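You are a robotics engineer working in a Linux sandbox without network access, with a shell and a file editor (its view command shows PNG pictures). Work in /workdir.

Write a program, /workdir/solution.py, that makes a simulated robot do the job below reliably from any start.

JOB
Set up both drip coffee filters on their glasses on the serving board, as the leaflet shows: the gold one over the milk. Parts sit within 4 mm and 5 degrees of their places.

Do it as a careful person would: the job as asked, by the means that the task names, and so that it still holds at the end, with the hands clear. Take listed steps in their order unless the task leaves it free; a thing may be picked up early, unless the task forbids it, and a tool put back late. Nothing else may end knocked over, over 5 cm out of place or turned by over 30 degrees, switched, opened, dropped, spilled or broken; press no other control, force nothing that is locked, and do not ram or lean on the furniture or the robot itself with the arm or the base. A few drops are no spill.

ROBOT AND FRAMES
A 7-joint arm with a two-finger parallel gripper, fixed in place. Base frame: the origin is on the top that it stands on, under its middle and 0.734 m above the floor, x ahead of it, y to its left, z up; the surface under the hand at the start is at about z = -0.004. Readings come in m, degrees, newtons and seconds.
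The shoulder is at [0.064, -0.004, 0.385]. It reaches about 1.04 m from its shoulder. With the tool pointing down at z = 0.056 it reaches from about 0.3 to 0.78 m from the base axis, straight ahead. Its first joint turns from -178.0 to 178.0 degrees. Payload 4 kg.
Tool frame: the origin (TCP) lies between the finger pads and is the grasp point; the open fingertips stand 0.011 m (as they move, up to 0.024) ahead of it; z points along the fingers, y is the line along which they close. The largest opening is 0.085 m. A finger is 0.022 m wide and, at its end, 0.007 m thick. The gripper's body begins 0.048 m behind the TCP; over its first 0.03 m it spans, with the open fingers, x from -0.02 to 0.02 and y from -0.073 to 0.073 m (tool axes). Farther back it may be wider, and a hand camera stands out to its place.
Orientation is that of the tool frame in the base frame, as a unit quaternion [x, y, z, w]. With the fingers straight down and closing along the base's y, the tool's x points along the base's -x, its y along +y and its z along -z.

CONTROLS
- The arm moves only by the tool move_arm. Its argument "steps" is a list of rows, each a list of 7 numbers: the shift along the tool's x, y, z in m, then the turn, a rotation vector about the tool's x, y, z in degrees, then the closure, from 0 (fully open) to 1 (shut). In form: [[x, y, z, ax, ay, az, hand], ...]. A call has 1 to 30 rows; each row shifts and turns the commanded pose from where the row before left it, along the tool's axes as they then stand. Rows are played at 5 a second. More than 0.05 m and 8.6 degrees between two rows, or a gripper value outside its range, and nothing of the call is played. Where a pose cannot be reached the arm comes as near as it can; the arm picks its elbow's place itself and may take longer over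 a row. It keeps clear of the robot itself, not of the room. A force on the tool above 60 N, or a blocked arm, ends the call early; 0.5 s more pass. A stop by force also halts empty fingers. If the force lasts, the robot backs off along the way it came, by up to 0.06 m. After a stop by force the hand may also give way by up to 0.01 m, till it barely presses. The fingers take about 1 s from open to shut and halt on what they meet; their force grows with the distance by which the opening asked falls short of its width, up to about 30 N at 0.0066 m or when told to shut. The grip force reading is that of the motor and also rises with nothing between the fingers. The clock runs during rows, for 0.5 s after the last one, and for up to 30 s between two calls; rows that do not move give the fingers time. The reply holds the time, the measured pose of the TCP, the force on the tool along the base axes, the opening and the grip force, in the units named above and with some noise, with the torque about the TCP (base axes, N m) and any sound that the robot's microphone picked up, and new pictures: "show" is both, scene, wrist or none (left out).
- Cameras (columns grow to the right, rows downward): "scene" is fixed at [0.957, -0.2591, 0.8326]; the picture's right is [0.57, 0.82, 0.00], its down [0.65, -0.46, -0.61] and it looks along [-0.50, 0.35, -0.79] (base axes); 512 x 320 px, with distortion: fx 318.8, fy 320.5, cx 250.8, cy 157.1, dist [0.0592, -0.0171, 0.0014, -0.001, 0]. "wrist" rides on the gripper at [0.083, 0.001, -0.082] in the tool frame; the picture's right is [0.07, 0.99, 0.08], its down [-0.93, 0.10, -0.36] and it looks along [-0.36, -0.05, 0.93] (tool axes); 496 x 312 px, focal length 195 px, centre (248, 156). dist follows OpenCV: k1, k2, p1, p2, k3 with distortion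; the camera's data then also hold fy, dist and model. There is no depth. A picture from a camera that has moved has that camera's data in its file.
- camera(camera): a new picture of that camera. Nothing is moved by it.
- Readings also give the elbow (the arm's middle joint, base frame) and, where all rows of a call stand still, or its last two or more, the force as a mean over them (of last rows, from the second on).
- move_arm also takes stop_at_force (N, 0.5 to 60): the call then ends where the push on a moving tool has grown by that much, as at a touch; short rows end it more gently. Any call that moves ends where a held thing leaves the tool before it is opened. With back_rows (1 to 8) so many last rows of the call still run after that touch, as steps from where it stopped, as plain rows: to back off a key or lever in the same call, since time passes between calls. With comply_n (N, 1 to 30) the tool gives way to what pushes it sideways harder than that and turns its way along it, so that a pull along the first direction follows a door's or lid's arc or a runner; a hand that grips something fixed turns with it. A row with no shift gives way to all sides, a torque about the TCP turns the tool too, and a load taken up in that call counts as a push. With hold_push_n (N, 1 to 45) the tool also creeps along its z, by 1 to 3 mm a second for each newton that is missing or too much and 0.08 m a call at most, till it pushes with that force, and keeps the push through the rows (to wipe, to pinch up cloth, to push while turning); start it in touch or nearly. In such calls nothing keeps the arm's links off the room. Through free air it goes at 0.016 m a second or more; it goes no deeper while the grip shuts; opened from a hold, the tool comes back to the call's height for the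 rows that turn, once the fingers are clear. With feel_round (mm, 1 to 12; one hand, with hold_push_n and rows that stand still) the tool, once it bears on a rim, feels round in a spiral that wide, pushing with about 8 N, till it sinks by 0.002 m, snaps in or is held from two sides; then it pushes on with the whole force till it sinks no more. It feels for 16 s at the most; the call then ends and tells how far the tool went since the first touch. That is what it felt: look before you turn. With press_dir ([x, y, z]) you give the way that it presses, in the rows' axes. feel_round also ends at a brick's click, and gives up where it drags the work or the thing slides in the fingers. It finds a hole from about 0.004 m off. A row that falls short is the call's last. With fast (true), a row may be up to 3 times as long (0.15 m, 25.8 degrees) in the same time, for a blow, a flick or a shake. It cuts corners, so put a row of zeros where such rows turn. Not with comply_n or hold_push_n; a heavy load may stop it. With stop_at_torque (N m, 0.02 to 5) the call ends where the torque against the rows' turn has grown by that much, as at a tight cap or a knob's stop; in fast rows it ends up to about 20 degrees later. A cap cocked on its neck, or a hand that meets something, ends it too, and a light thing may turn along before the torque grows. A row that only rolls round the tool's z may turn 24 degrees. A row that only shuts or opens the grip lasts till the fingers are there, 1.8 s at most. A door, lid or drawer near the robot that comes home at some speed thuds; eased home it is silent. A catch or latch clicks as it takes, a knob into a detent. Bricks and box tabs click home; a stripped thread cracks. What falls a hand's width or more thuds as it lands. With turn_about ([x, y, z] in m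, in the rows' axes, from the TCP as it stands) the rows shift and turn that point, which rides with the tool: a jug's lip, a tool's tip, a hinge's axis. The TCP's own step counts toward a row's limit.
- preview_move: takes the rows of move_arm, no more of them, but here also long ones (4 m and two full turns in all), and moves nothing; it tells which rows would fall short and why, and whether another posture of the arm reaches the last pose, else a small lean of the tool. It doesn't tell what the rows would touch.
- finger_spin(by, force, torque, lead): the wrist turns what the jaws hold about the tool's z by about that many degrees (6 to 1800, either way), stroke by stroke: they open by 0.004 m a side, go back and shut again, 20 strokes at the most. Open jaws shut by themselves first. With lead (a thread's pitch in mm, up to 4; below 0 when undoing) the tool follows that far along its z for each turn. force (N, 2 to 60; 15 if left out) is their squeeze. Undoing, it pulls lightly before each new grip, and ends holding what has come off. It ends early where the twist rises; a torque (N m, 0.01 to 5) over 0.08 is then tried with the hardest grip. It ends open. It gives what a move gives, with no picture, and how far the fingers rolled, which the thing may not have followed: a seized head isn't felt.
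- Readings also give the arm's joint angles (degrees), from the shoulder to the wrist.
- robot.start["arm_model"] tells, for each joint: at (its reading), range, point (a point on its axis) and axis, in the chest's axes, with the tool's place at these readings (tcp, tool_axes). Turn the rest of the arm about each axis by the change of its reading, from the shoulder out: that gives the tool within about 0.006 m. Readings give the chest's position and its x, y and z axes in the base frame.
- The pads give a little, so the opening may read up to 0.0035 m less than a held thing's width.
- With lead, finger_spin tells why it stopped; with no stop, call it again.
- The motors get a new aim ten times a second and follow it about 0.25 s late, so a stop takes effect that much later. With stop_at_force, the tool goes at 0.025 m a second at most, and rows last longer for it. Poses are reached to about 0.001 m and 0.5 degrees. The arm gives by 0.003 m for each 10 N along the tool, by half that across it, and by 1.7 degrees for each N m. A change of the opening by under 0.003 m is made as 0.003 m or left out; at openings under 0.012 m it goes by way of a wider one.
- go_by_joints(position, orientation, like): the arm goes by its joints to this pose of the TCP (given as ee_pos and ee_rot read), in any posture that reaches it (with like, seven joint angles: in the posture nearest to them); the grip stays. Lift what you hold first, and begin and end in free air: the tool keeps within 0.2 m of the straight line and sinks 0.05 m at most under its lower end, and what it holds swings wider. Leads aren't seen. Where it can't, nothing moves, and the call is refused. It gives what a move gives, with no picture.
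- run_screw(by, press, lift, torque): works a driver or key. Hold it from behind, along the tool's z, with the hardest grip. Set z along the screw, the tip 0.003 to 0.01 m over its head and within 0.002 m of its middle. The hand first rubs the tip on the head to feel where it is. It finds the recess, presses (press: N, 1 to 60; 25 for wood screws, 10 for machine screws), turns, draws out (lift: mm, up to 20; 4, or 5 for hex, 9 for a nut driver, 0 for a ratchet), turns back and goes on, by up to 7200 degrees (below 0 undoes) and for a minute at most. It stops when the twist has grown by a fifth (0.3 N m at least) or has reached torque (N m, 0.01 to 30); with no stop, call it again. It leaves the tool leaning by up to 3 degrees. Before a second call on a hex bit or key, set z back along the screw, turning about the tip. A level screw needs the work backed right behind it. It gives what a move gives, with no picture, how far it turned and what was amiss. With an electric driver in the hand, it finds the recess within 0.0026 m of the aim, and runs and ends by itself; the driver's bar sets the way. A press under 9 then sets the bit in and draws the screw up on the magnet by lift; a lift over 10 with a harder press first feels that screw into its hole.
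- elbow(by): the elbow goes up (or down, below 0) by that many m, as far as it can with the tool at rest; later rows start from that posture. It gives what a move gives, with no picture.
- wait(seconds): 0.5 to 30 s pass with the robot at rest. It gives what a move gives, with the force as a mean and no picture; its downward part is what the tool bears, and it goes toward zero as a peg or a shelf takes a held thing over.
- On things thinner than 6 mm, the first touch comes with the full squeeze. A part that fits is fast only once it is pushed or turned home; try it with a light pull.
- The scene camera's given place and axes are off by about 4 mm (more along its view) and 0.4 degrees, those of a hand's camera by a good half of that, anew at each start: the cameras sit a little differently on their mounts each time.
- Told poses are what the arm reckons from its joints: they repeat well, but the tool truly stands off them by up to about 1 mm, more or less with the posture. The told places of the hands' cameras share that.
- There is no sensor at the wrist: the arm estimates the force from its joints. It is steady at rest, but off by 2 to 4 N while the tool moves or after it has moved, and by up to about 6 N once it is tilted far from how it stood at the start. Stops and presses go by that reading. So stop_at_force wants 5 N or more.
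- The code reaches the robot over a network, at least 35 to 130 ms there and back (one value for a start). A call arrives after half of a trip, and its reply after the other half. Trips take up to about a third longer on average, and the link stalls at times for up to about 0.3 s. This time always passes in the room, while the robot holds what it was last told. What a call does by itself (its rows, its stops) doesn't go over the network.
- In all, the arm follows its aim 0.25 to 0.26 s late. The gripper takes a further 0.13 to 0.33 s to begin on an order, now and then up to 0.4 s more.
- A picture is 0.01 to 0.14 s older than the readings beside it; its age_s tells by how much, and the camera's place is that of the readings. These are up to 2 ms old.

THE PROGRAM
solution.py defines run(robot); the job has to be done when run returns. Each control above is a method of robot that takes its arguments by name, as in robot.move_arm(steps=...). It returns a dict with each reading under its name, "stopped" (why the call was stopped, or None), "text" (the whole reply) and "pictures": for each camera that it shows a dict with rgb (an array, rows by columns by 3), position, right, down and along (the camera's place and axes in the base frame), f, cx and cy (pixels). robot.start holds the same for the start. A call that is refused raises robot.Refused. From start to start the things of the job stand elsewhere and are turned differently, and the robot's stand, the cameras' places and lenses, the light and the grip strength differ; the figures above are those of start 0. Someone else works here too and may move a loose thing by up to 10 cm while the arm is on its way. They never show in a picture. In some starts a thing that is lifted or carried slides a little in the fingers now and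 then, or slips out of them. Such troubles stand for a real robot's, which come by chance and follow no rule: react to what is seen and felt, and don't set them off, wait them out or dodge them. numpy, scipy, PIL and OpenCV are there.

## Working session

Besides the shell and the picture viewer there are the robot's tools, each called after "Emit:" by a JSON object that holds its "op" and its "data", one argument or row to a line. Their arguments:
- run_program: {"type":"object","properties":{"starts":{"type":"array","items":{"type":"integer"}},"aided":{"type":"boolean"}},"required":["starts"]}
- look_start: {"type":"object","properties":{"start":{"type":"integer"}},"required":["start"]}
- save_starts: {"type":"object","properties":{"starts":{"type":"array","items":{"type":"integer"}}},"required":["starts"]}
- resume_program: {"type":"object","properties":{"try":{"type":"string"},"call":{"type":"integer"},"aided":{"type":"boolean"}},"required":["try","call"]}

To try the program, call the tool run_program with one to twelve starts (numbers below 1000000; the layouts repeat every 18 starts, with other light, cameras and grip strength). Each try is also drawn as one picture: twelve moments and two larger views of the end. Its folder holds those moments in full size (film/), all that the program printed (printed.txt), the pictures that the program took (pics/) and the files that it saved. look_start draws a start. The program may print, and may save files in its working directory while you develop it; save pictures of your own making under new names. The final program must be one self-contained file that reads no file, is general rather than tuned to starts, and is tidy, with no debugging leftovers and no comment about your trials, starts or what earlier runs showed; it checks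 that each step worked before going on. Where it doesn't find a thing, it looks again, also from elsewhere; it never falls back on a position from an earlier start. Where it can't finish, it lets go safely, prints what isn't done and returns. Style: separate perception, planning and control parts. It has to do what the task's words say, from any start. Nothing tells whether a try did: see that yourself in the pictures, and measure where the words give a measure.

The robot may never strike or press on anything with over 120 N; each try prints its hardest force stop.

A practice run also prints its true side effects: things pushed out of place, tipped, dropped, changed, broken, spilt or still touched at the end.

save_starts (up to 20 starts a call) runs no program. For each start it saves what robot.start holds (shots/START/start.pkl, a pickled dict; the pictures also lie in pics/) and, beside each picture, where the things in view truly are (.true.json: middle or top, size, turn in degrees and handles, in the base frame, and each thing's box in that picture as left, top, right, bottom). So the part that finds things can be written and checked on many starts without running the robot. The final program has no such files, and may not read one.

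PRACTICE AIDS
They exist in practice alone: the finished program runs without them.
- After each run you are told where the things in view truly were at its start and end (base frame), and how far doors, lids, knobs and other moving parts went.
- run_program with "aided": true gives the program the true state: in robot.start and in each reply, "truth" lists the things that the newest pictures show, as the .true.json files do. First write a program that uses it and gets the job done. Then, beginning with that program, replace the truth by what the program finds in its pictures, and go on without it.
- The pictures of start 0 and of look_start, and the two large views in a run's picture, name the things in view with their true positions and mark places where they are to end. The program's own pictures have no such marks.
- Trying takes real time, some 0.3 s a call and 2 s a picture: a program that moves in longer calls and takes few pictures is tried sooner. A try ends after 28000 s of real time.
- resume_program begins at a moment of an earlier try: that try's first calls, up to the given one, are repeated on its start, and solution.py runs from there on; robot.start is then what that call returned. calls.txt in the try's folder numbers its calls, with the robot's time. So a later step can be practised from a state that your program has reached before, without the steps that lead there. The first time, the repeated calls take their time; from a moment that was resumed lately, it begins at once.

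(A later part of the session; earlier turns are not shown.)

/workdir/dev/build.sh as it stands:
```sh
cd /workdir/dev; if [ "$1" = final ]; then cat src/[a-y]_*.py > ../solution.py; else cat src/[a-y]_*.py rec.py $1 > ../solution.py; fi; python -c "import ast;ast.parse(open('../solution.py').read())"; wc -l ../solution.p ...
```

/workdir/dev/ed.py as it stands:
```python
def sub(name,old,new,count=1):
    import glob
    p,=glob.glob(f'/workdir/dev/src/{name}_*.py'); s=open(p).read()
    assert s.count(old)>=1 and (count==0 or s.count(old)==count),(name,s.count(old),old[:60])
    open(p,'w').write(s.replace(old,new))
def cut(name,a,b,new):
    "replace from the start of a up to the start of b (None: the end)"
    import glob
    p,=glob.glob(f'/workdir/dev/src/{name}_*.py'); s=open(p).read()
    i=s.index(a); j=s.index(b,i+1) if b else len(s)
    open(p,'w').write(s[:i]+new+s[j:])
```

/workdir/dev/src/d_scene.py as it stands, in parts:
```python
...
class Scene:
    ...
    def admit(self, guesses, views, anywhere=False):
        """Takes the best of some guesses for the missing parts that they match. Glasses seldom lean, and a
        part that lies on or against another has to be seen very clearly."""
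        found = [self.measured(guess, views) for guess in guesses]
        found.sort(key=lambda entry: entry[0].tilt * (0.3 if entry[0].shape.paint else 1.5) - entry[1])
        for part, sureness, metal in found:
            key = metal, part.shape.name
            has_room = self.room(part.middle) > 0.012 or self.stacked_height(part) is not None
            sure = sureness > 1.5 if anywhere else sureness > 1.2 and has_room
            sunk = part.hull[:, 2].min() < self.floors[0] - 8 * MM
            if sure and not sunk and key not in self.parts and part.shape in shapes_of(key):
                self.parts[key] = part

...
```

```bash
cd /workdir/dev && cat src/f_control.py src/g_job.py; cat stage.py rec.py; cat ev.py
```

```text
# ======================================================================================
# Control
# ======================================================================================

class Trouble(Exception):
    """A step didn't work."""


class Dropped(Trouble):
    """The held part left the fingers."""


class Blocked(Trouble):
    """The hand met something or couldn't get there."""


ROWS_A_SECOND, ROWS_A_CALL, TURN_A_ROW = 5, 30, 7 * DEG


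def paced(path, speed):
    """Poses one row apart along a path, slower at its bends and ends."""
    points, turns = np.array([pose.p for pose in path]), Rotation.from_matrix([pose.R for pose in path])
    steps = np.c_[np.diff(points, axis=0) * ROWS_A_SECOND / speed, (turns[1:] * turns[:-1].inv()).as_rotvec() / TURN_A_ROW]
    lengths = norm(steps, axis=1) + 1e-6
    bends = norm(np.diff(steps / lengths[:, None], axis=0, prepend=0, append=0), axis=1)
    along = np.r_[0, lengths.cumsum()]
    clock = np.r_[0, np.c_[bends, np.r_[lengths, 0]].ravel()[:-1].cumsum()]
    rows = np.interp(np.arange(1, clock[-1] + 2), clock, along.repeat(2))
    rows = ndimage.uniform_filter1d(rows, 3, mode="nearest").clip(0, along[-1])
    return [Frame(np.array([np.interp(row, along, values) for values in points.T]), axes)
            for row, axes in zip(rows, Slerp(along, turns)(rows).as_matrix())]


class Arm:
    """Moves the tool through poses in the base frame, works the jaws and takes pictures."""

    def __init__(self, robot):
        self.robot, self.reply, self.opening = robot, robot.start, FULL_OPENING
        self.kinematics, self.mount = Kinematics(robot.start), Mount()
        self.lens = self.pose.inverse()(robot.start["pictures"]["wrist"]["position"])

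    @property
    def pose(self):
        return tool_pose(self.reply)

    @property
    def width(self):
        return self.reply["gripper_width"]

    def _call(self, control, **arguments):
        try:
            return getattr(self.robot, control)(**arguments)
        except self.robot.Refused as refusal:
            raise Blocked(f"{control} was refused: {refusal}") from refusal

    def _act(self, control, **arguments):
        self.reply = self._call(control, **arguments)
        stopped = self.reply["stopped"]
        if stopped and "left the tool" in stopped:
            raise Dropped("it slipped out of the fingers")
        if stopped or "out of reach" in self.reply["text"]:
            raise Blocked(stopped or "out of reach")

    def _rows(self, poses):
        closure = np.clip(1 - self.opening / FULL_OPENING, 0, 1)
        steps = [start.inverse() @ goal for start, goal in zip([self.pose, *poses], poses)]
        return [np.r_[step.p, Rotation.from_matrix(step.R).as_rotvec(degrees=True), closure].tolist() for step in steps]

    def _play(self, poses, show="none", **options):
        for first in range(0, len(poses), ROWS_A_CALL):
            self._act("move_arm", steps=self._rows(poses[first:first + ROWS_A_CALL]), show=show, **options)

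    def can_follow(self, path, then):
        """Whether the arm can go along a path and then through a few more poses."""
        thinned = path[::1 + len(path) // (ROWS_A_CALL - len(then))]
        return "would fall short" not in self._call("preview_move", steps=self._rows(thinned + then))

    def follow(self, path, speed, **options):
        self._play(paced(path, speed), **options)

    def move(self, goal, speed=0.1, **options):
        self.follow(self.kinematics.line(self.pose, goal), speed, **options)

    def rise(self, height, speed=0.1):
        self.move(self.kinematics.within_reach(self.pose.shifted(height * UP)), speed)

    def feel(self, goal, speed, force):
        """Goes toward a pose until it touches something; tells whether it got there untouched."""
        try:
            self.move(goal, speed, stop_at_force=force)
        except Blocked:
            return False
        return True

    def jaws(self, opening):
        if opening != self.opening:
            self.opening = opening
            self._play([self.pose] * 2)

    def look(self):
        self._play([self.pose], show="wrist")
        return View(self.reply, self.mount)

    def raise_elbow(self, if_aside=0.0):
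        """Brings the elbow back up if it has swung farther than that to one side."""
        side = np.cross(UP, heading(bearing(self.kinematics.wrist(self.pose))))
        if abs((self.reply["elbow"] - self.kinematics.shoulder) @ side) > if_aside:
            self.reply = self._call("elbow", by=0.4)

    def unflip_wrist(self, height):
        """Turns the wrist back at a safe height if it has flipped over."""
        if abs(self.reply["joint angles"][4]) > 90 and self.reply["joint angles"][5] < 0:
            self.rise(height - self.pose.p[2])
            base, shoulder, _, elbow, _, bend, roll = self.reply["joint angles"]
            self._act("go_by_joints", position=self.reply["ee_pos"], orientation=self.reply["ee_rot"],
                      like=[base, shoulder, 0, elbow, 0, -bend, roll % 360 - 180])


# ======================================================================================
# The job
# ======================================================================================

OVERVIEW_HEIGHT, SURVEY_DISTANCE = 0.38, 0.21
TRAVEL_SPEED, CARRY_SPEED = 0.22, 0.14
TRIES = 6


class Job:
    """Finds the work place, then puts the parts in their places one by one and checks each."""

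    def __init__(self, robot):
        self.arm, self.room_camera = Arm(robot), robot.start["pictures"]["scene"]
        self.scene = self.planner = None
        self.held_key = self.held = None
        self.surveys, self.subject = 0, "work place"

    # ---------------------------------------------------------------- moving and looking

    def travel(self, options, opening):
        """Goes to the first of the planner's options that the arm can follow through, and returns it.
        The hand feels its way where it comes down among the things."""
        arm = self.arm
        arm.jaws(min(opening, arm.opening))
        for goal, *then in options[:8] + options[8:100:4]:
            for *way, end in self.planner.routes(arm.pose, goal, arm.width, self.held)[:1]:
                if arm.can_follow([*way, end], [goal, *then]):
                    sinks = end.p[2] < min(TRAVEL_HEIGHT, way[-1].p[2]) - 0.01
                    arm.follow(way if sinks else [*way, end], CARRY_SPEED if self.held else TRAVEL_SPEED)
                    arm.jaws(opening)
                    if sinks and not arm.feel(end, 0.025, 10):
                        raise Blocked("the hand met something as it came down")
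                    return goal, *then
        raise Blocked("there is no way for the hand")

    def look_at(self, target, distance, yaw):
        self.attempt(self.arm.unflip_wrist, OVERVIEW_HEIGHT)
        self.travel(self.planner.vantages(target, distance, yaw), FULL_OPENING)
        self.arm.raise_elbow(if_aside=0.12)
        return self.arm.look()

    def look_around(self, target, distance, rolls):
        """Views of a target with the hand rolled by these angles (degrees), the nearest first."""
        kinematics = self.arm.kinematics
        outward, side = bearing(target - kinematics.shoulder), np.copysign(DEG, kinematics.roll(self.arm.pose))
        return [self.look_at(target, distance, outward + side * roll) for roll in rolls]

    def find_work_place(self):
        """Looks for the boards and the leaflet from high up, first where the room's camera points."""
        arm, shoulder, views = self.arm, self.arm.kinematics.shoulder, []
        eye, along = np.array(self.room_camera["position"]), np.array(self.room_camera["along"])
        ahead = bearing(eye - along * eye[2] / along[2] - shoulder)

        def look_along(yaw):
            for reach, lean in ((0.36, 0), (0.66, 15 * DEG)):
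                spot = at_height(shoulder + reach * heading(yaw), OVERVIEW_HEIGHT)
                arm.move(Frame(spot, pointing(yaw, lean, yaw)), TRAVEL_SPEED)
                views.append(arm.look())
            return find_work_board(views, shoulder + 0.45 * heading(yaw))

        arm.rise(OVERVIEW_HEIGHT - arm.pose.p[2], TRAVEL_SPEED)
        for yaw in ahead + np.radians([0, 35, -35, -70, 70]):
            board = look_along(yaw)
            if board is not None and abs(wrap(bearing(board.frame.p - shoulder) - yaw)) > 15 * DEG:
                board = look_along(bearing(board.frame.p - shoulder))
            if board is not None:
                serving_board, leaflet = find_serving_board(views, board), find_leaflet(views, board)
                if serving_board is not None and leaflet is not None:
                    self.scene = Scene(board, serving_board, leaflet, paper_warmth(leaflet, views))
                    self.planner = Planner(self.scene, arm.kinematics, arm.lens)
                    return
        raise Trouble("the boards and the leaflet were not found")

    def survey(self):
        """Views of the whole work board from two sides; each survey takes them from other places."""
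        board = self.scene.work_board.frame
        outward = board.R[:, 0] * np.sign(board.R[:, 0] @ (board.p - self.arm.kinematics.shoulder))
        front = -self.scene.leaflet.R[:, 1]
        shift, spin = ((0, 0), (0.02, 15 * DEG), (0.09, -20 * DEG))[self.surveys % 3]
        stops = [(x, outward) for x in np.linspace(0.28, -0.24, 5)] + [(x, front) for x in np.linspace(-0.27, 0.27, 4)]
        self.surveys += 1
        views = [self.look_at(board.p + x * outward + shift * front, SURVEY_DISTANCE, bearing(side) + spin)
                 for x, side in stops]
        return views + self.look_around(self.scene.serving_board.frame.p, 0.115, (110, 0, -110))

    def feel_serving_board(self):
        """The height of the serving board's top, from light touches between its rings until two agree."""
        arm, heights = self.arm, []
        spot = np.mean([self.scene.parts[key].pose.p for key in SEATS], 0)
        self.travel(self.planner.touches(spot), TOUCH_OPENING)
        for _ in range(5):
            if arm.feel(arm.pose.shifted(-0.04 * UP), 0.005, 6):
                break
            heights.append(arm.pose.p[2] - fingertip(TOUCH_OPENING))
            arm.rise(0.005)
            if len(heights) > 1 and abs(heights[-1] - heights[-2]) < MM:
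                return np.mean(heights[-2:])
        raise Trouble("the serving board could not be felt")

    def require_seats(self, views=()):
        scene = self.scene
        if any(key not in scene.parts or scene.contradicted(scene.parts[key], views) for key in SEATS):
            raise Trouble("the serving board's rings were not found")

    def take_stock(self):
        """Finds everything, and settles its height by touch."""
        self.find_work_place()
        scene, views = self.scene, self.survey()
        scene.gauge(views)
        self.require_seats()
        serving_top = self.feel_serving_board()
        afterwards = self.look_around(scene.serving_board.frame.p, 0.13, [90])
        scene.calibrate(views, serving_top)
        self.require_seats(afterwards)
        scene.review(afterwards)
        for _ in range(2):
            if scene.stale or scene.missing():
                self.look_again()

    def look_again(self):
        self.scene.update(self.survey(), thorough=True)

    def inspect(self, key):
        """Measures a part closely from two sides."""
        views = self.look_around(self.scene.parts[key].top, 0.055, (50, -50))
        self.scene.measure(key, views)
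        self.scene.review(views)

    def require_sure(self):
        if self.scene.stale:
            raise Trouble("something is not where it should be")

    # ---------------------------------------------------------------- handling

    @property
    def carried(self):
        """The held part in the base frame."""
        return self.held.moved(self.arm.pose @ self.held.pose)

    def close_in(self, key):
        """Brings the open hand over a part, makes sure that it is still there, and returns the tool poses
        at it and with it lifted."""
        scene = self.scene
        if scene.parts[key].tilt > 2 * DEG or scene.parts[key].shape in UPTURNED:
            self.inspect(key)
        for tolerance in np.array([3, 4, 5, 6]):
            self.require_sure()
            part = scene.parts[key]
            _, grasp, lifted = self.travel(self.planner.grasps(part), opening_for(part))
            if part.shape in UPTURNED:
                return grasp, lifted
            view = self.arm.look()
            scene.measure(key, [view])
            scene.review([view])
            self.require_sure()
            shift, swung = scene.parts[key].top - part.top, angle_between(scene.parts[key].pose.axis, part.pose.axis)
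            if norm(shift) < tolerance * MM and swung < 1.3 * tolerance * DEG:
                return grasp.shifted(shift), lifted.shifted(shift)
        raise Trouble("its pose is unclear")

    def take(self, key):
        arm, (grasp, lifted) = self.arm, self.close_in(key)
        part, over = self.scene.parts[key], arm.pose
        if not arm.feel(grasp, 0.025, 8) and norm(arm.pose.p - grasp.p) > 3 * MM:
            arm.move(over)
            raise Blocked("the fingers met something on the way down")
        arm.jaws(0)
        if abs(arm.width - part.size(GRIPS[part.shape].width)) > 3 * MM:
            arm.jaws(opening_for(part))
            arm.move(over)
            raise Trouble("the jaws didn't shut on it")
        self.held_key, self.held = key, as_held(self.scene.parts.pop(key), arm.pose)
        arm.move(lifted, 0.06)
        self.scene.review([self.check_hold()])

    def check_hold(self):
        """Measures how the held part sits in the fingers, and returns the view of what lies around it."""
        view = self.arm.look()
        part = measure_held(self.carried, view)
        if self.arm.width < 0.4 * part.size(GRIPS[part.shape].width):
            raise Dropped("it is no longer in the fingers")
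        self.held = part.moved(view.tool.inverse() @ part.pose)
        return view.without([part])

    def put(self, place, entry):
        """Sets the held part down by touch in a place that is `entry` deep, and lets go."""
        arm, scene = self.arm, self.scene

        def over_place(height):
            return carried_to(arm.pose, self.carried, place.shifted(height * UP))

        for slack in np.array([2.5, 3.5, 6]) * MM:
            self.travel(self.planner.placings(arm.pose, self.carried, place, entry), 0)
            if set(scene.review([self.check_hold()])) & set(scene.stack_at(place.p)):
                raise Trouble("what it goes on is no longer where it was")
            arm.feel(over_place(entry + 6 * MM), 0.025, 8)
            self.check_hold()
            arm.move(over_place(entry + 4 * MM), 0.05)
            if arm.feel(over_place(-0.5 * MM), 0.012, 6) or self.carried.pose.p[2] < place.p[2] + slack:
                return self.let_go()
        raise Trouble("it doesn't go down into its place")

    def let_go(self):
        arm, key, part = self.arm, self.held_key, self.carried
        self.scene.parts[key], self.held = part, None
        arm.jaws(arm.width + GRIPS[part.shape].going * MM)
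        arm.move(backed_off(arm.pose, part, -arm.pose.axis if part.shape is DISH else UP), 0.05)
        self.inspect(key)

    def put_in_place(self):
        """Aims between the middles of the part below and of the seat, so that small offsets don't add up."""
        scene, key = self.scene, self.held_key
        foot, seat = scene.place_of(key), scene.parts[key[0], "seat"].pose.p
        self.put(Frame(at_height((foot + seat) / 2, foot[2])), scene.parts[base_of(key)].top[2] - foot[2])

    def tip_over(self):
        """Stands the upturned part on its edge, and lets it down on its other side as the fingers draw back."""
        arm, grip = self.arm, GRIPS[self.held.shape]
        _, down, away = self.travel(self.planner.tippings(arm.pose, self.held), 0)
        arm.feel(down, 0.015, 6)
        self.held, self.scene.stale = None, True
        arm.jaws(arm.width + grip.going * MM)
        arm.move(away, 0.03)

    def set_aside(self):
        if self.held.shape in UPTURNED:
            self.tip_over()
        else:
            self.put(self.planner.resting_place(self.arm.pose, self.carried), 0)

    # ---------------------------------------------------------------- the whole

    def advance(self, key):
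        """Does the next thing that brings this part into its place."""
        scene = self.scene
        if key not in scene.parts:
            raise Trouble("it was not found")
        first = scene.first_to_take(key)
        self.take(first)
        if first == key and lean_in_hand(self.held) < GRIPS[self.held.shape].fitting_lean * DEG:
            self.put_in_place()
        else:
            self.set_aside()
        if not scene.undone():
            scene.review(self.look_around(scene.serving_board.frame.p, 0.3, [0]))
        self.require_sure()

    def free_hand(self):
        """Gets the hand empty and up out of the work."""
        self.arm.rise(0.01 if self.held else 0.05, 0.05)
        self.arm.raise_elbow()
        if self.held:
            self.set_aside()

    def attempt(self, step, *arguments):
        """Runs a step and tells whether it went without trouble."""
        try:
            step(*arguments)
        except Trouble as trouble:
            print(f"{self.subject}: {trouble}")
            if isinstance(trouble, Dropped):
                self.held, self.scene.stale = None, True
            return False
        return True

    def run(self):
        """Does as much as it can, and returns the keys of the parts that aren't in place."""
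        if not any(self.attempt(self.take_stock) for _ in range(3)):
            self.attempt(self.free_hand)
            return LOOSE_PARTS
        scene, tries = self.scene, Counter()
        while scene.undone() and tries[scene.undone()[0]] < TRIES:
            key = scene.undone()[0]
            self.subject = " ".join(key)
            tries[key] += 1
            if self.held or not self.attempt(self.advance, key):
                if self.attempt(self.free_hand) or not self.held:
                    self.attempt(self.look_again)
        if self.held:
            self.attempt(self.arm.feel, self.arm.pose.shifted(-0.3 * UP), 0.02, 6)
        if self.held:
            self.attempt(self.let_go)
        self.attempt(self.arm.rise, max(0.01, 0.32 - self.arm.pose.p[2]))
        return scene.undone()


def run(robot):
    undone = Job(robot).run()
    if undone:
        print("Not done. Not in place:", ", ".join(" ".join(key) for key in undone))
    else:
        print("Both filters are set up on their glasses.")


# ---- dev only: lets go of dishes and lids in mid-carry, to exercise the recovery ----
_play0=Arm._play; _dropped=Counter(); _rng=[None]; TRIES=8
def _play2(self,poses,show="none",**o):
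    j=_job[0]
    if _rng[0] is None: _rng[0]=np.random.default_rng(int(self.robot.start['pictures']['wrist']['rgb'].sum()))
    if j and j.held and j.held.shape in(DISH,LID) and not o and len(poses)>8 and '/put/travel' in _tag() and _dropped[j.held_key]<1:
        _dropped[j.held_key]+=1; n=int(_rng[0].uniform(.3,.95)*len(poses))
        poses=poses+[poses[-1]]*3
        if n>24: _play0(self,poses[:n-20]); poses=poses[n-20:]; n=20
        rows=self._rows(poses[:n+4]); self.opening=self.width+.008
        for r in rows[max(n-3,0):]: r[6]=float(1-self.opening/FULL_OPENING)
        self._act("move_arm",steps=rows,show='none'); raise Dropped('staged')
    _play0(self,poses,show,**o)
Arm._play=_play2


# ---- dev recorder ----
import pickle as _pickle, time as _time, traceback as _tb, sys as _sys, builtins as _b
def _tag():
    f=_sys._getframe(2); n=[]; key=None
    while f:
        if isinstance(f.f_locals.get('self'),Job) and f.f_code.co_name not in('run','attempt','<genexpr>','look_around','look_at'):
            n.append(f.f_code.co_name); key=key or f.f_locals.get('key')
        f=f.f_back
    return '/'.join(n[::-1])+(' '+' '.join(key) if key else '')
def _snap():
    j=_job[0]
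    if j is None or j.scene is None: return None
    d=lambda p:(p.pose.p,p.pose.R,p.scale*(-1 if p.shape in UPTURNED else 1)); S=j.scene
    return dict(parts={k:d(p) for k,p in S.parts.items()},held=j.held and (j.held_key,d(j.held)),mount=j.arm.mount.error.copy(),scale=S.scale,level=S.level,white=S.white,
                boards=[(b.frame.p,b.frame.R,b.half) for b in(S.work_board,S.serving_board)],leaflet=(S.leaflet.p,S.leaflet.R))
class _Rec:
    def __init__(s,robot):
        s._r=robot; s.start=robot.start; s.Refused=robot.Refused; s.log=[('start',{},robot.start)]
    def __getattr__(s,name):
        def call(**kw):
            try: r=getattr(s._r,name)(**kw)
            except s.Refused as e:
                s.log.append((name,kw,{'refused':str(e),'tag':_tag()})); raise
            r['tag']=_tag(); r['snap']=_snap(); s.log.append((name,kw,r)); return r
        return call
_run=run; _out=[]; _job=[None]; _init=Job.__init__
def _init2(self,robot): _init(self,robot); _job[0]=self
Job.__init__=_init2
_measure=Scene.measure; _review=Scene.review; _update=Scene.update; _measured=Scene.measured; _last=[None]; _ev={}
def _measured2(self,g,v): _last[0]=r=_measured(self,g,v); _ev[r[0]]=r[1]; return r
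Scene.measured=_measured2
def _measure2(self,key,views):
    old=self.parts[key]; _measure(self,key,views); new=self.parts.get(key); who=_sys._getframe(1).f_code.co_name; e=round(float(_last[0][1]),2)
    if new is None: print('  LOST',*key,who,e)
    elif e<1.3 or (who=='inspect' and not self.in_place(key) and _sys._getframe(2).f_code.co_name!='close_in') or norm(new.top-old.top)>.003: print('  meas',*key,who,(new.middle-old.middle)*1000,'tilt',round(old.tilt/DEG,1),round(new.tilt/DEG,1),e)
Scene.measure=_measure2
def _review2(self,views):
    r=_review(self,views)
    for k,p in self.parts.items():
        if p in r: print('  doubt',*k,round(float(agreement(p,self.views_of(p,views))),2))
    return r
Scene.review=_review2
def _update2(self,*a):
    old=dict(self.parts); _update(self,*a)
    o=(self.missing(),[(' '.join(k),round(float(_ev[p]),2)) for k,p in self.parts.items() if _ev.get(p,9)<1.45],[(' '.join(k),round(norm(p.middle-old[k].middle)*1000)) for k,p in self.parts.items() if k in old and norm(p.middle-old[k].middle)>.003])
    if any(o): print('  update missing/weak/moved',*o)
    for k,p in self.parts.items():
        if old and len(old)>2 and k not in old or p.shape in UPTURNED: print('  found',*k,'UPTURNED'*(p.shape in UPTURNED),round(p.tilt/DEG),round((p.pose.p[2]-self.level)*1000),round(float(_ev.get(p,0)),2))
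Scene.update=_update2
def print(*a):
    _out.append(f'[{len(_rec.log)-1}] '+' '.join(str(x) for x in a))
def run(robot):
    global _rec
    _rec=_Rec(robot); np.set_printoptions(suppress=True,linewidth=200,precision=1); t=_time.process_time()
    try: _run(_rec)
    except Exception: print('CRASH',_tb.format_exc())
    finally:
        print('cpu',round(_time.process_time()-t))
        _pickle.dump(_rec.log,open('log.pkl','wb')); open('out.txt','w').write('\n'.join(_out)+'\n'); _b.print('\n'.join(_out)[-1500:])
# end state of aided runs against the truth
from common import *
np.set_printoptions(precision=1)
for d in sorted(sum((glob.glob('/workdir/runs/'+a+'*') for a in sys.argv[1:]),[])):
    L=load(d.split('/')[-1]); T={}; o=[]
    for _,_,r in L:
        for t in r.get('truth',[]): T[t['name']]=t
    sc=true_scale(L); B=T['serving board']; sn=L[-1][2]['snap']; worst=0
    for metal in(GOLD,SILVER):
        seat=min((np.array(B['centre'])+sg*.0555*sc*heading(B['yaw']*DEG) for sg in(-1,1)),key=lambda p:norm(p-sn['parts'][metal,'seat'][0]))
        c={n:np.array(T[nameof((metal,n))]['centre']) for n in SH}
        o.append(' '.join(f"{norm((c[n]-seat)[:2])*1000:.1f}"+(f"/{T[nameof((metal,n))]['tilt']}°" if T[nameof((metal,n))]['tilt'] else '') for n in SH)+f" dz{(c['press'][2]-c['chamber'][2])*1000/sc:.0f}")
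    stops=[f"{i}:{r['tag'].split('/')[-1]}" for i,(n,k,r) in enumerate(L) if r.get('stopped') and '/feel_' not in r['tag']]
    heard=[(i,r['heard']) for i,(n,k,r) in enumerate(L) if r.get('heard')]
    F=max((norm(r['ft_force']),i) for i,(n,k,r) in enumerate(L) if 'ft_force' in r)
    print(d.split('/')[-1],' | '.join(o),f"sc{100*(sn['scale']/sc-1):.1f} F{F[0]:.0f}@{F[1]} elb{sum(n=='elbow' for n,_,_ in L)} nopre{sum('would fall short' in r for _,_,r in L)}",*stops,*heard)
```

```bash
cd /workdir/dev && python - <<'E'
from ed import *
sub('d','sureness > 1.5 if anywhere','sureness > 1.45 if anywhere')
E
sed -i 's/def _update2(self,\*a):/def _update2(self,*a,**kw):/; s/_update(self,\*a)$/_update(self,*a,**kw)/' rec.py; grep -n "_update" rec.py | cut -c1-140; sh build.sh stage.py
```

```text
31:_measure=Scene.measure; _review=Scene.review; _update=Scene.update; _measured=Scene.measured; _last=[None]; _ev={}
45:def _update2(self,*a,**kw):
46:    old=dict(self.parts); _update(self,*a,**kw)
51:Scene.update=_update2
1718 ../solution.py
```

Emit:
{"op": "run_program", "data": {
  "starts": [58,59,60,61,63,64],
  "aided": true
}}

```text
start 58: the program ran to its end; ended at 1021 s after 481 calls; force stops 0; side effects: none; picture: runs/019_start58/film.png
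truly, at the start (base frame, m): milk glass middle [0.509, 0.188, 0.044], turned -26.0 degrees; gold filter dish middle [0.219, 0.07, 0.014], turned -63.0 degrees; gold filter chamber middle [0.419, 0.216, 0.032], turned 32.0 degrees; gold filter press middle [0.607, 0.089, 0.019], turned 24.0 degrees; gold filter lid middle [0.173, 0.282, 0.013], turned 136.0 degrees; plain glass middle [0.574, 0.224, 0.044], turned -92.0 degrees; silver filter dish middle [0.712, 0.047, 0.014], turned -66.0 degrees; silver filter chamber middle [0.338, 0.241, 0.032], turned 5.0 degrees; silver filter press middle [0.308, 0.059, 0.019], turned 100.0 degrees; silver filter lid middle [0.701, 0.165, 0.019], turned 19.0 degrees; serving board middle [0.451, 0.094, 0.014], turned -2.0 degrees; coffee work board middle [0.452, 0.132, 0.0], turned -2.0 degrees; leaflet middle [0.491, 0.406, 0.127], turned -3.0 degrees
truly, at the end (base frame, m): milk glass middle [0.398, 0.096, 0.053], turned -26.0 degrees; gold filter dish middle [0.395, 0.052, 0.041], turned -91.0 degrees; gold filter chamber middle [0.419, 0.216, 0.032], turned 32.0 degrees; gold filter press middle [0.607, 0.089, 0.019], turned 24.0 degrees; gold filter lid middle [0.172, 0.282, 0.013], turned 136.0 degrees; plain glass middle [0.504, 0.093, 0.053], turned -92.0 degrees; silver filter dish middle [0.712, 0.047, 0.014], turned -66.0 degrees; silver filter chamber middle [0.338, 0.241, 0.032], turned 5.0 degrees; silver filter press middle [0.308, 0.059, 0.019], turned 100.0 degrees; silver filter lid middle [0.701, 0.165, 0.019], turned 19.0 degrees; serving board middle [0.451, 0.094, 0.014], turned -2.0 degrees; coffee work board middle [0.452, 0.132, 0.0], turned -2.0 degrees; leaflet middle [0.491, 0.406, 0.127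], turned -3.0 degrees
[122] gold dish: staged
[162]   update missing/weak/moved [('gold', 'dish')] [] []
[162] gold dish: it was not found
[200]   found gold dish  67 32 1.52
[207] gold dish: there is no way for the hand
[253] gold dish: there is no way for the hand
[300] gold dish: there is no way for the hand
[347] gold dish: there is no way for the hand
[393] gold dish: there is no way for the hand
[440] gold dish: there is no way for the hand
[480]   update missing/weak/moved [] [] [('gold lid', 4)]
[481] Not done. Not in place: gold dish, silver dish, gold chamber, silver chamber, gold press, silver press, gold lid, silver lid
[481] cpu 484

start 59: the program ran to its end; ended at 1242 s after 632 calls; force stops 0; side effects: none; picture: runs/019_start59/film.png
truly, at the start (base frame, m): milk glass middle [0.505, 0.145, 0.046], turned 38.0 degrees; gold filter dish middle [0.758, 0.176, 0.013], turned -67.0 degrees; gold filter chamber middle [0.426, 0.12, 0.032], turned -162.0 degrees; gold filter press middle [0.473, -0.1, 0.019], turned 126.0 degrees; gold filter lid middle [0.301, -0.003, 0.018], turned -174.0 degrees; plain glass middle [0.588, 0.206, 0.046], turned -17.0 degrees; silver filter dish middle [0.401, -0.134, 0.013], turned 132.0 degrees; silver filter chamber middle [0.366, 0.034, 0.032], turned -98.0 degrees; silver filter press middle [0.741, 0.045, 0.007], turned -138.0 degrees; silver filter lid middle [0.663, 0.291, 0.018], turned -106.0 degrees; serving board middle [0.563, 0.038, 0.013], turned 43.0 degrees; coffee work board middle [0.536, 0.066, -0.002], turned 43.0 degrees
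truly, at the end (base frame, m): milk glass middle [0.523, -0.003, 0.055], turned 37.0 degrees; gold filter dish middle [0.523, -0.004, 0.099], turned -155.0 degrees; gold filter chamber middle [0.522, -0.002, 0.126], turned -162.0 degrees; gold filter lid middle [0.522, -0.002, 0.163], turned 167.0 degrees; plain glass middle [0.604, 0.077, 0.055], turned -17.0 degrees; silver filter dish middle [0.604, 0.076, 0.099], turned -178.0 degrees; silver filter chamber middle [0.604, 0.077, 0.126], turned -97.0 degrees; silver filter lid middle [0.604, 0.077, 0.163], turned -125.0 degrees; serving board middle [0.564, 0.037, 0.013], turned 44.0 degrees; coffee work board middle [0.536, 0.066, -0.002], turned 43.0 degrees; leaflet middle [0.345, 0.262, 0.125], turned 46.0 degrees
[117] gold dish: staged
[157]   found gold dish UPTURNED 16 0 1.93
[179] gold dish: something is not where it should be
[218]   found gold dish  0 0 1.9
[223]   LOST gold dish close_in 0.91
[223] gold dish: something is not where it should be
[262]   found gold dish  0 0 1.88
[298] silver dish: staged
[337]   found silver dish  5 96 2.06
[479] gold lid: staged
[518]   found gold lid  12 5 2.09
[563] silver lid: staged
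[603]   found silver lid  0 0 2.26
[632] Both filters are set up on their glasses.
[632] cpu 301

start 60: the program ran to its end; ended at 1249 s after 621 calls; force stops 0; side effects: pressed on screen frame with the arm or base; picture: runs/019_start60/film.png
truly, at the start (base frame, m): milk glass middle [0.371, -0.33, 0.053], turned 104.0 degrees; gold filter dish middle [0.173, -0.17, 0.019], turned 67.0 degrees; gold filter chamber middle [0.559, -0.297, 0.04], turned 38.0 degrees; gold filter press middle [0.253, -0.206, 0.026], turned 156.0 degrees; gold filter lid middle [0.712, -0.313, 0.021], turned -96.0 degrees; plain glass middle [0.288, -0.355, 0.053], turned -112.0 degrees; silver filter dish middle [0.644, -0.148, 0.019], turned 132.0 degrees; silver filter chamber middle [0.463, -0.31, 0.04], turned -2.0 degrees; silver filter press middle [0.562, -0.156, 0.026], turned -153.0 degrees; silver filter lid middle [0.178, -0.283, 0.025], turned 160.0 degrees; leaflet middle [0.388, -0.511, 0.132], turned -174.0 degrees; coffee work board middle [0.415, -0.228, 0.005], turned -174.0 degrees; serving board middle [0.411, -0.19, 0.02], turned -174.0 degrees
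truly, at the end (base frame, m): milk glass middle [0.469, -0.184, 0.063], turned 103.0 degrees; gold filter dish middle [0.469, -0.184, 0.108], turned 5.0 degrees; gold filter chamber middle [0.47, -0.185, 0.137], turned 38.0 degrees; gold filter lid middle [0.47, -0.184, 0.175], turned -98.0 degrees; plain glass middle [0.354, -0.196, 0.063], turned -111.0 degrees; silver filter dish middle [0.354, -0.196, 0.108], turned -150.0 degrees; silver filter chamber middle [0.354, -0.196, 0.137], turned -2.0 degrees; silver filter press middle [0.353, -0.196, 0.148], turned -155.0 degrees; silver filter lid middle [0.422, -0.341, 0.026], turned -163.0 degrees; leaflet middle [0.388, -0.511, 0.132], turned -174.0 degrees; serving board middle [0.411, -0.19, 0.02], turned -174.0 degrees; coffee work board middle [0.415, -0.228, 0.005], turned -174.0 degrees; yellow t-shirt middle [-0.073, -0.292, 0.035], its own corners (two of the hem, then the upper outer ends) [[-0.151, -0.305, 0.005], [-0.08, -0.29, 0.005], [-0.014, -0.386, 0.004], [-0.135, -0.221, 0.004]], the middle of its top edge [0.013, -0.307, 0.008], 21% lying open; blue washing tray middle [-0.075, -0.302, 0.025], turned -84.0 degrees
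 silver dish UPTURNED 0 0 1.99
[267] silver dish: something is not where it should be
[308]   found silver dish  0 0 1.85
[452] gold lid: staged
[493]   found gold lid  0 0 2.05
[530] silver lid: staged
[569]   found silver lid UPTURNED 58 14 1.54
[587] silver lid: stopped in row 15: the arm was blocked (upper arm on something outside); the commanded pose is now the measured one
[591] silver lid: stopped in row 4: the arm was blocked (upper arm on something outside); the commanded pose is now the measured one
[595] silver lid: stopped in row 3: the arm was blocked (upper arm on something outside); the commanded pose is now the measured one
[599] silver lid: stopped in row 3: the arm was blocked (upper arm on something outside); the commanded pose is now the measured one
[603] silver lid: stopped in row 3: the arm was blocked (upper arm on something outside); the commanded pose is now the measured one
[607] silver lid: stopped in row 3: the arm was blocked (upper arm on something outside); the commanded pose is now the measured one
[611] silver lid: stopped in row 4: the arm was blocked (upper arm on something outside); the commanded pose is now the measured one
[615] silver lid: stopped in row 3: the arm was blocked (upper arm on something outside); the commanded pose is now the measured one
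[620] silver lid: stopped in row 2: the arm was blocked (upper arm on something outside); the commanded pose is now the measured one
[621] Not done. Not in place: silver lid
[621] cpu 245

start 61: the program ran to its end; ended at 1289 s after 623 calls; force stops 0; side effects: none; picture: runs/019_start61/film.png
truly, at the start (base frame, m): milk glass middle [0.25, -0.293, 0.046], turned 125.0 degrees; gold filter dish middle [0.145, -0.667, 0.016], turned -170.0 degrees; gold filter chamber middle [0.252, -0.565, 0.034], turned 73.0 degrees; gold filter press middle [0.107, -0.278, 0.022], turned -147.0 degrees; gold filter lid middle [0.315, -0.179, 0.021], turned -90.0 degrees; plain glass middle [0.254, -0.366, 0.046], turned 47.0 degrees; silver filter dish middle [0.146, -0.215, 0.016], turned 70.0 degrees; silver filter chamber middle [0.25, -0.498, 0.034], turned 125.0 degrees; silver filter press middle [0.112, -0.575, 0.022], turned 174.0 degrees; silver filter lid middle [0.235, -0.662, 0.021], turned -93.0 degrees; leaflet middle [0.437, -0.464, 0.129], turned -91.0 degrees; coffee work board middle [0.186, -0.433, 0.002], turned -93.0 degrees; serving board middle [0.146, -0.431, 0.017], turned -93.0 degrees
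truly, at the end (base frame, m): milk glass middle [0.15, -0.378, 0.055], turned 125.0 degrees; gold filter dish middle [0.15, -0.379, 0.095], turned -38.0 degrees; gold filter chamber middle [0.149, -0.379, 0.121], turned 73.0 degrees; gold filter lid middle [0.149, -0.378, 0.155], turned -83.0 degrees; plain glass middle [0.142, -0.484, 0.055], turned 46.0 degrees; silver filter dish middle [0.142, -0.484, 0.095], turned 120.0 degrees; silver filter chamber middle [0.143, -0.483, 0.121], turned 125.0 degrees; silver filter lid middle [0.143, -0.483, 0.155], turned -87.0 degrees; serving board middle [0.146, -0.431, 0.017], turned -93.0 degrees; coffee work board middle [0.186, -0.433, 0.002], turned -93.0 degrees; leaflet middle [0.437, -0.464, 0.129], turned -91.0 degrees
[119] gold dish: staged
[159]   found gold dish UPTURNED 0 9 1.78
[180] gold dish: something is not where it should be
[188] gold dish: go_by_joints was refused: it found no way there; nothing moved
[225]   found gold dish  0 0 1.75
[261] silver dish: staged
[301]   found silver dish UPTURNED 0 0 1.87
[323] silver dish: something is not where it should be
[327] silver dish: go_by_joints was refused: it found no way there; nothing moved
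[367]   found silver dish  0 0 1.83
[504] gold lid: staged
[544]   found gold lid  0 133 1.94
[555] silver lid: staged
[594]   found silver lid  0 0 2.24
[623] Both filters are set up on their glasses.
[623] cpu 223

start 63: the program ran to its end; ended at 1021 s after 506 calls; force stops 0; side effects: none; picture: runs/019_start63/film.png
truly, at the start (base frame, m): milk glass middle [0.587, 0.375, 0.05], turned -106.0 degrees; gold filter dish middle [0.714, 0.2, 0.018], turned -83.0 degrees; gold filter chamber middle [0.506, 0.345, 0.037], turned 80.0 degrees; gold filter press middle [0.318, 0.219, 0.024], turned -111.0 degrees; gold filter lid middle [0.187, 0.344, 0.023], turned 76.0 degrees; plain glass middle [0.398, 0.375, 0.05], turned -175.0 degrees; silver filter dish middle [0.251, 0.18, 0.018], turned 168.0 degrees; silver filter chamber middle [0.298, 0.33, 0.037], turned -166.0 degrees; silver filter press middle [0.57, 0.135, 0.018], turned -174.0 degrees; silver filter lid middle [0.687, 0.326, 0.023], turned 163.0 degrees; leaflet middle [0.454, 0.538, 0.131], turned 4.0 degrees; coffee work board middle [0.466, 0.27, 0.004], turned 5.0 degrees; serving board middle [0.469, 0.232, 0.018], turned 5.0 degrees
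truly, at the end (base frame, m): milk glass middle [0.415, 0.228, 0.058], turned -106.0 degrees; gold filter dish middle [0.415, 0.227, 0.101], turned -70.0 degrees; gold filter chamber middle [0.417, 0.227, 0.127], turned 78.0 degrees; gold filter lid middle [0.416, 0.227, 0.162], turned -58.0 degrees; plain glass middle [0.524, 0.237, 0.058], turned -176.0 degrees; silver filter dish middle [0.524, 0.237, 0.101], turned 174.0 degrees; silver filter chamber middle [0.525, 0.236, 0.128], turned -166.0 degrees; silver filter lid middle [0.524, 0.237, 0.163], turned 132.0 degrees; serving board middle [0.469, 0.232, 0.018], turned 5.0 degrees; coffee work board middle [0.466, 0.27, 0.004], turned 5.0 degrees; leaflet middle [0.454, 0.538, 0.131], turned 4.0 degrees
[117] gold dish: staged
[157]   found gold dish  14 6 1.93
[200] silver dish: staged
[241]   found silver dish  0 83 2.16
[361] gold lid: staged
[400]   found gold lid  0 0 2.08
[437] silver lid: staged
[477]   found silver lid  0 0 2.26
[506] Both filters are set up on their glasses.
[506] cpu 161

start 64: the program ran to its end; ended at 1386 s after 699 calls; force stops 0; side effects: none; picture: runs/019_start64/film.png
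truly, at the start (base frame, m): milk glass middle [0.515, 0.188, 0.047], turned -3.0 degrees; gold filter dish middle [0.251, 0.067, 0.014], turned 98.0 degrees; gold filter chamber middle [0.642, 0.178, 0.034], turned -96.0 degrees; gold filter press middle [0.325, 0.026, 0.02], turned 30.0 degrees; gold filter lid middle [0.712, 0.129, 0.019], turned 32.0 degrees; plain glass middle [0.428, 0.165, 0.047], turned -83.0 degrees; silver filter dish middle [0.729, -0.079, 0.01], turned -120.0 degrees; silver filter chamber middle [0.349, 0.165, 0.034], turned -85.0 degrees; silver filter press middle [0.585, -0.078, 0.014], turned 179.0 degrees; silver filter lid middle [0.279, 0.215, 0.019], turned -135.0 degrees; leaflet middle [0.569, 0.353, 0.127], turned -6.0 degrees; coffee work board middle [0.488, 0.082, 0.0], turned -5.0 degrees; serving board middle [0.485, 0.043, 0.014], turned -5.0 degrees
truly, at the end (base frame, m): milk glass middle [0.428, 0.046, 0.056], turned -3.0 degrees; gold filter dish middle [0.429, 0.046, 0.1], turned 98.0 degrees; gold filter chamber middle [0.429, 0.048, 0.128], turned -96.0 degrees; gold filter lid middle [0.429, 0.049, 0.165], turned 35.0 degrees; plain glass middle [0.542, 0.036, 0.056], turned -84.0 degrees; silver filter dish middle [0.541, 0.036, 0.1], turned -172.0 degrees; silver filter chamber middle [0.541, 0.036, 0.128], turned -85.0 degrees; silver filter lid middle [0.541, 0.036, 0.165], turned -13.0 degrees; serving board middle [0.486, 0.041, 0.014], turned -5.0 degrees; coffee work board middle [0.488, 0.082, 0.0], turned -5.0 degrees; leaflet middle [0.569, 0.353, 0.127], turned -6.0 degrees
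[118] gold dish: staged
[157]   found gold dish  0 0 1.79
[201] silver dish: staged
[241]   found silver dish UPTURNED 6 5 1.95
[263] silver dish: something is not where it should be
[304]   found silver dish  0 0 1.86
[448] gold lid: staged
[487]   found gold lid  0 0 2.12
[525] silver lid: staged
[564]   update missing/weak/moved [] [('silver lid', 1.37)] []
[564]   found silver lid UPTURNED 40 4 1.37
[585] silver lid: something is not where it should be
[625]   found silver lid  0 0 2.25
[630]   LOST silver lid close_in 0.16
[630] silver lid: something is not where it should be
[669]   found silver lid  0 0 2.3
[699] Both filters are set up on their glasses.
[699] cpu 214
```

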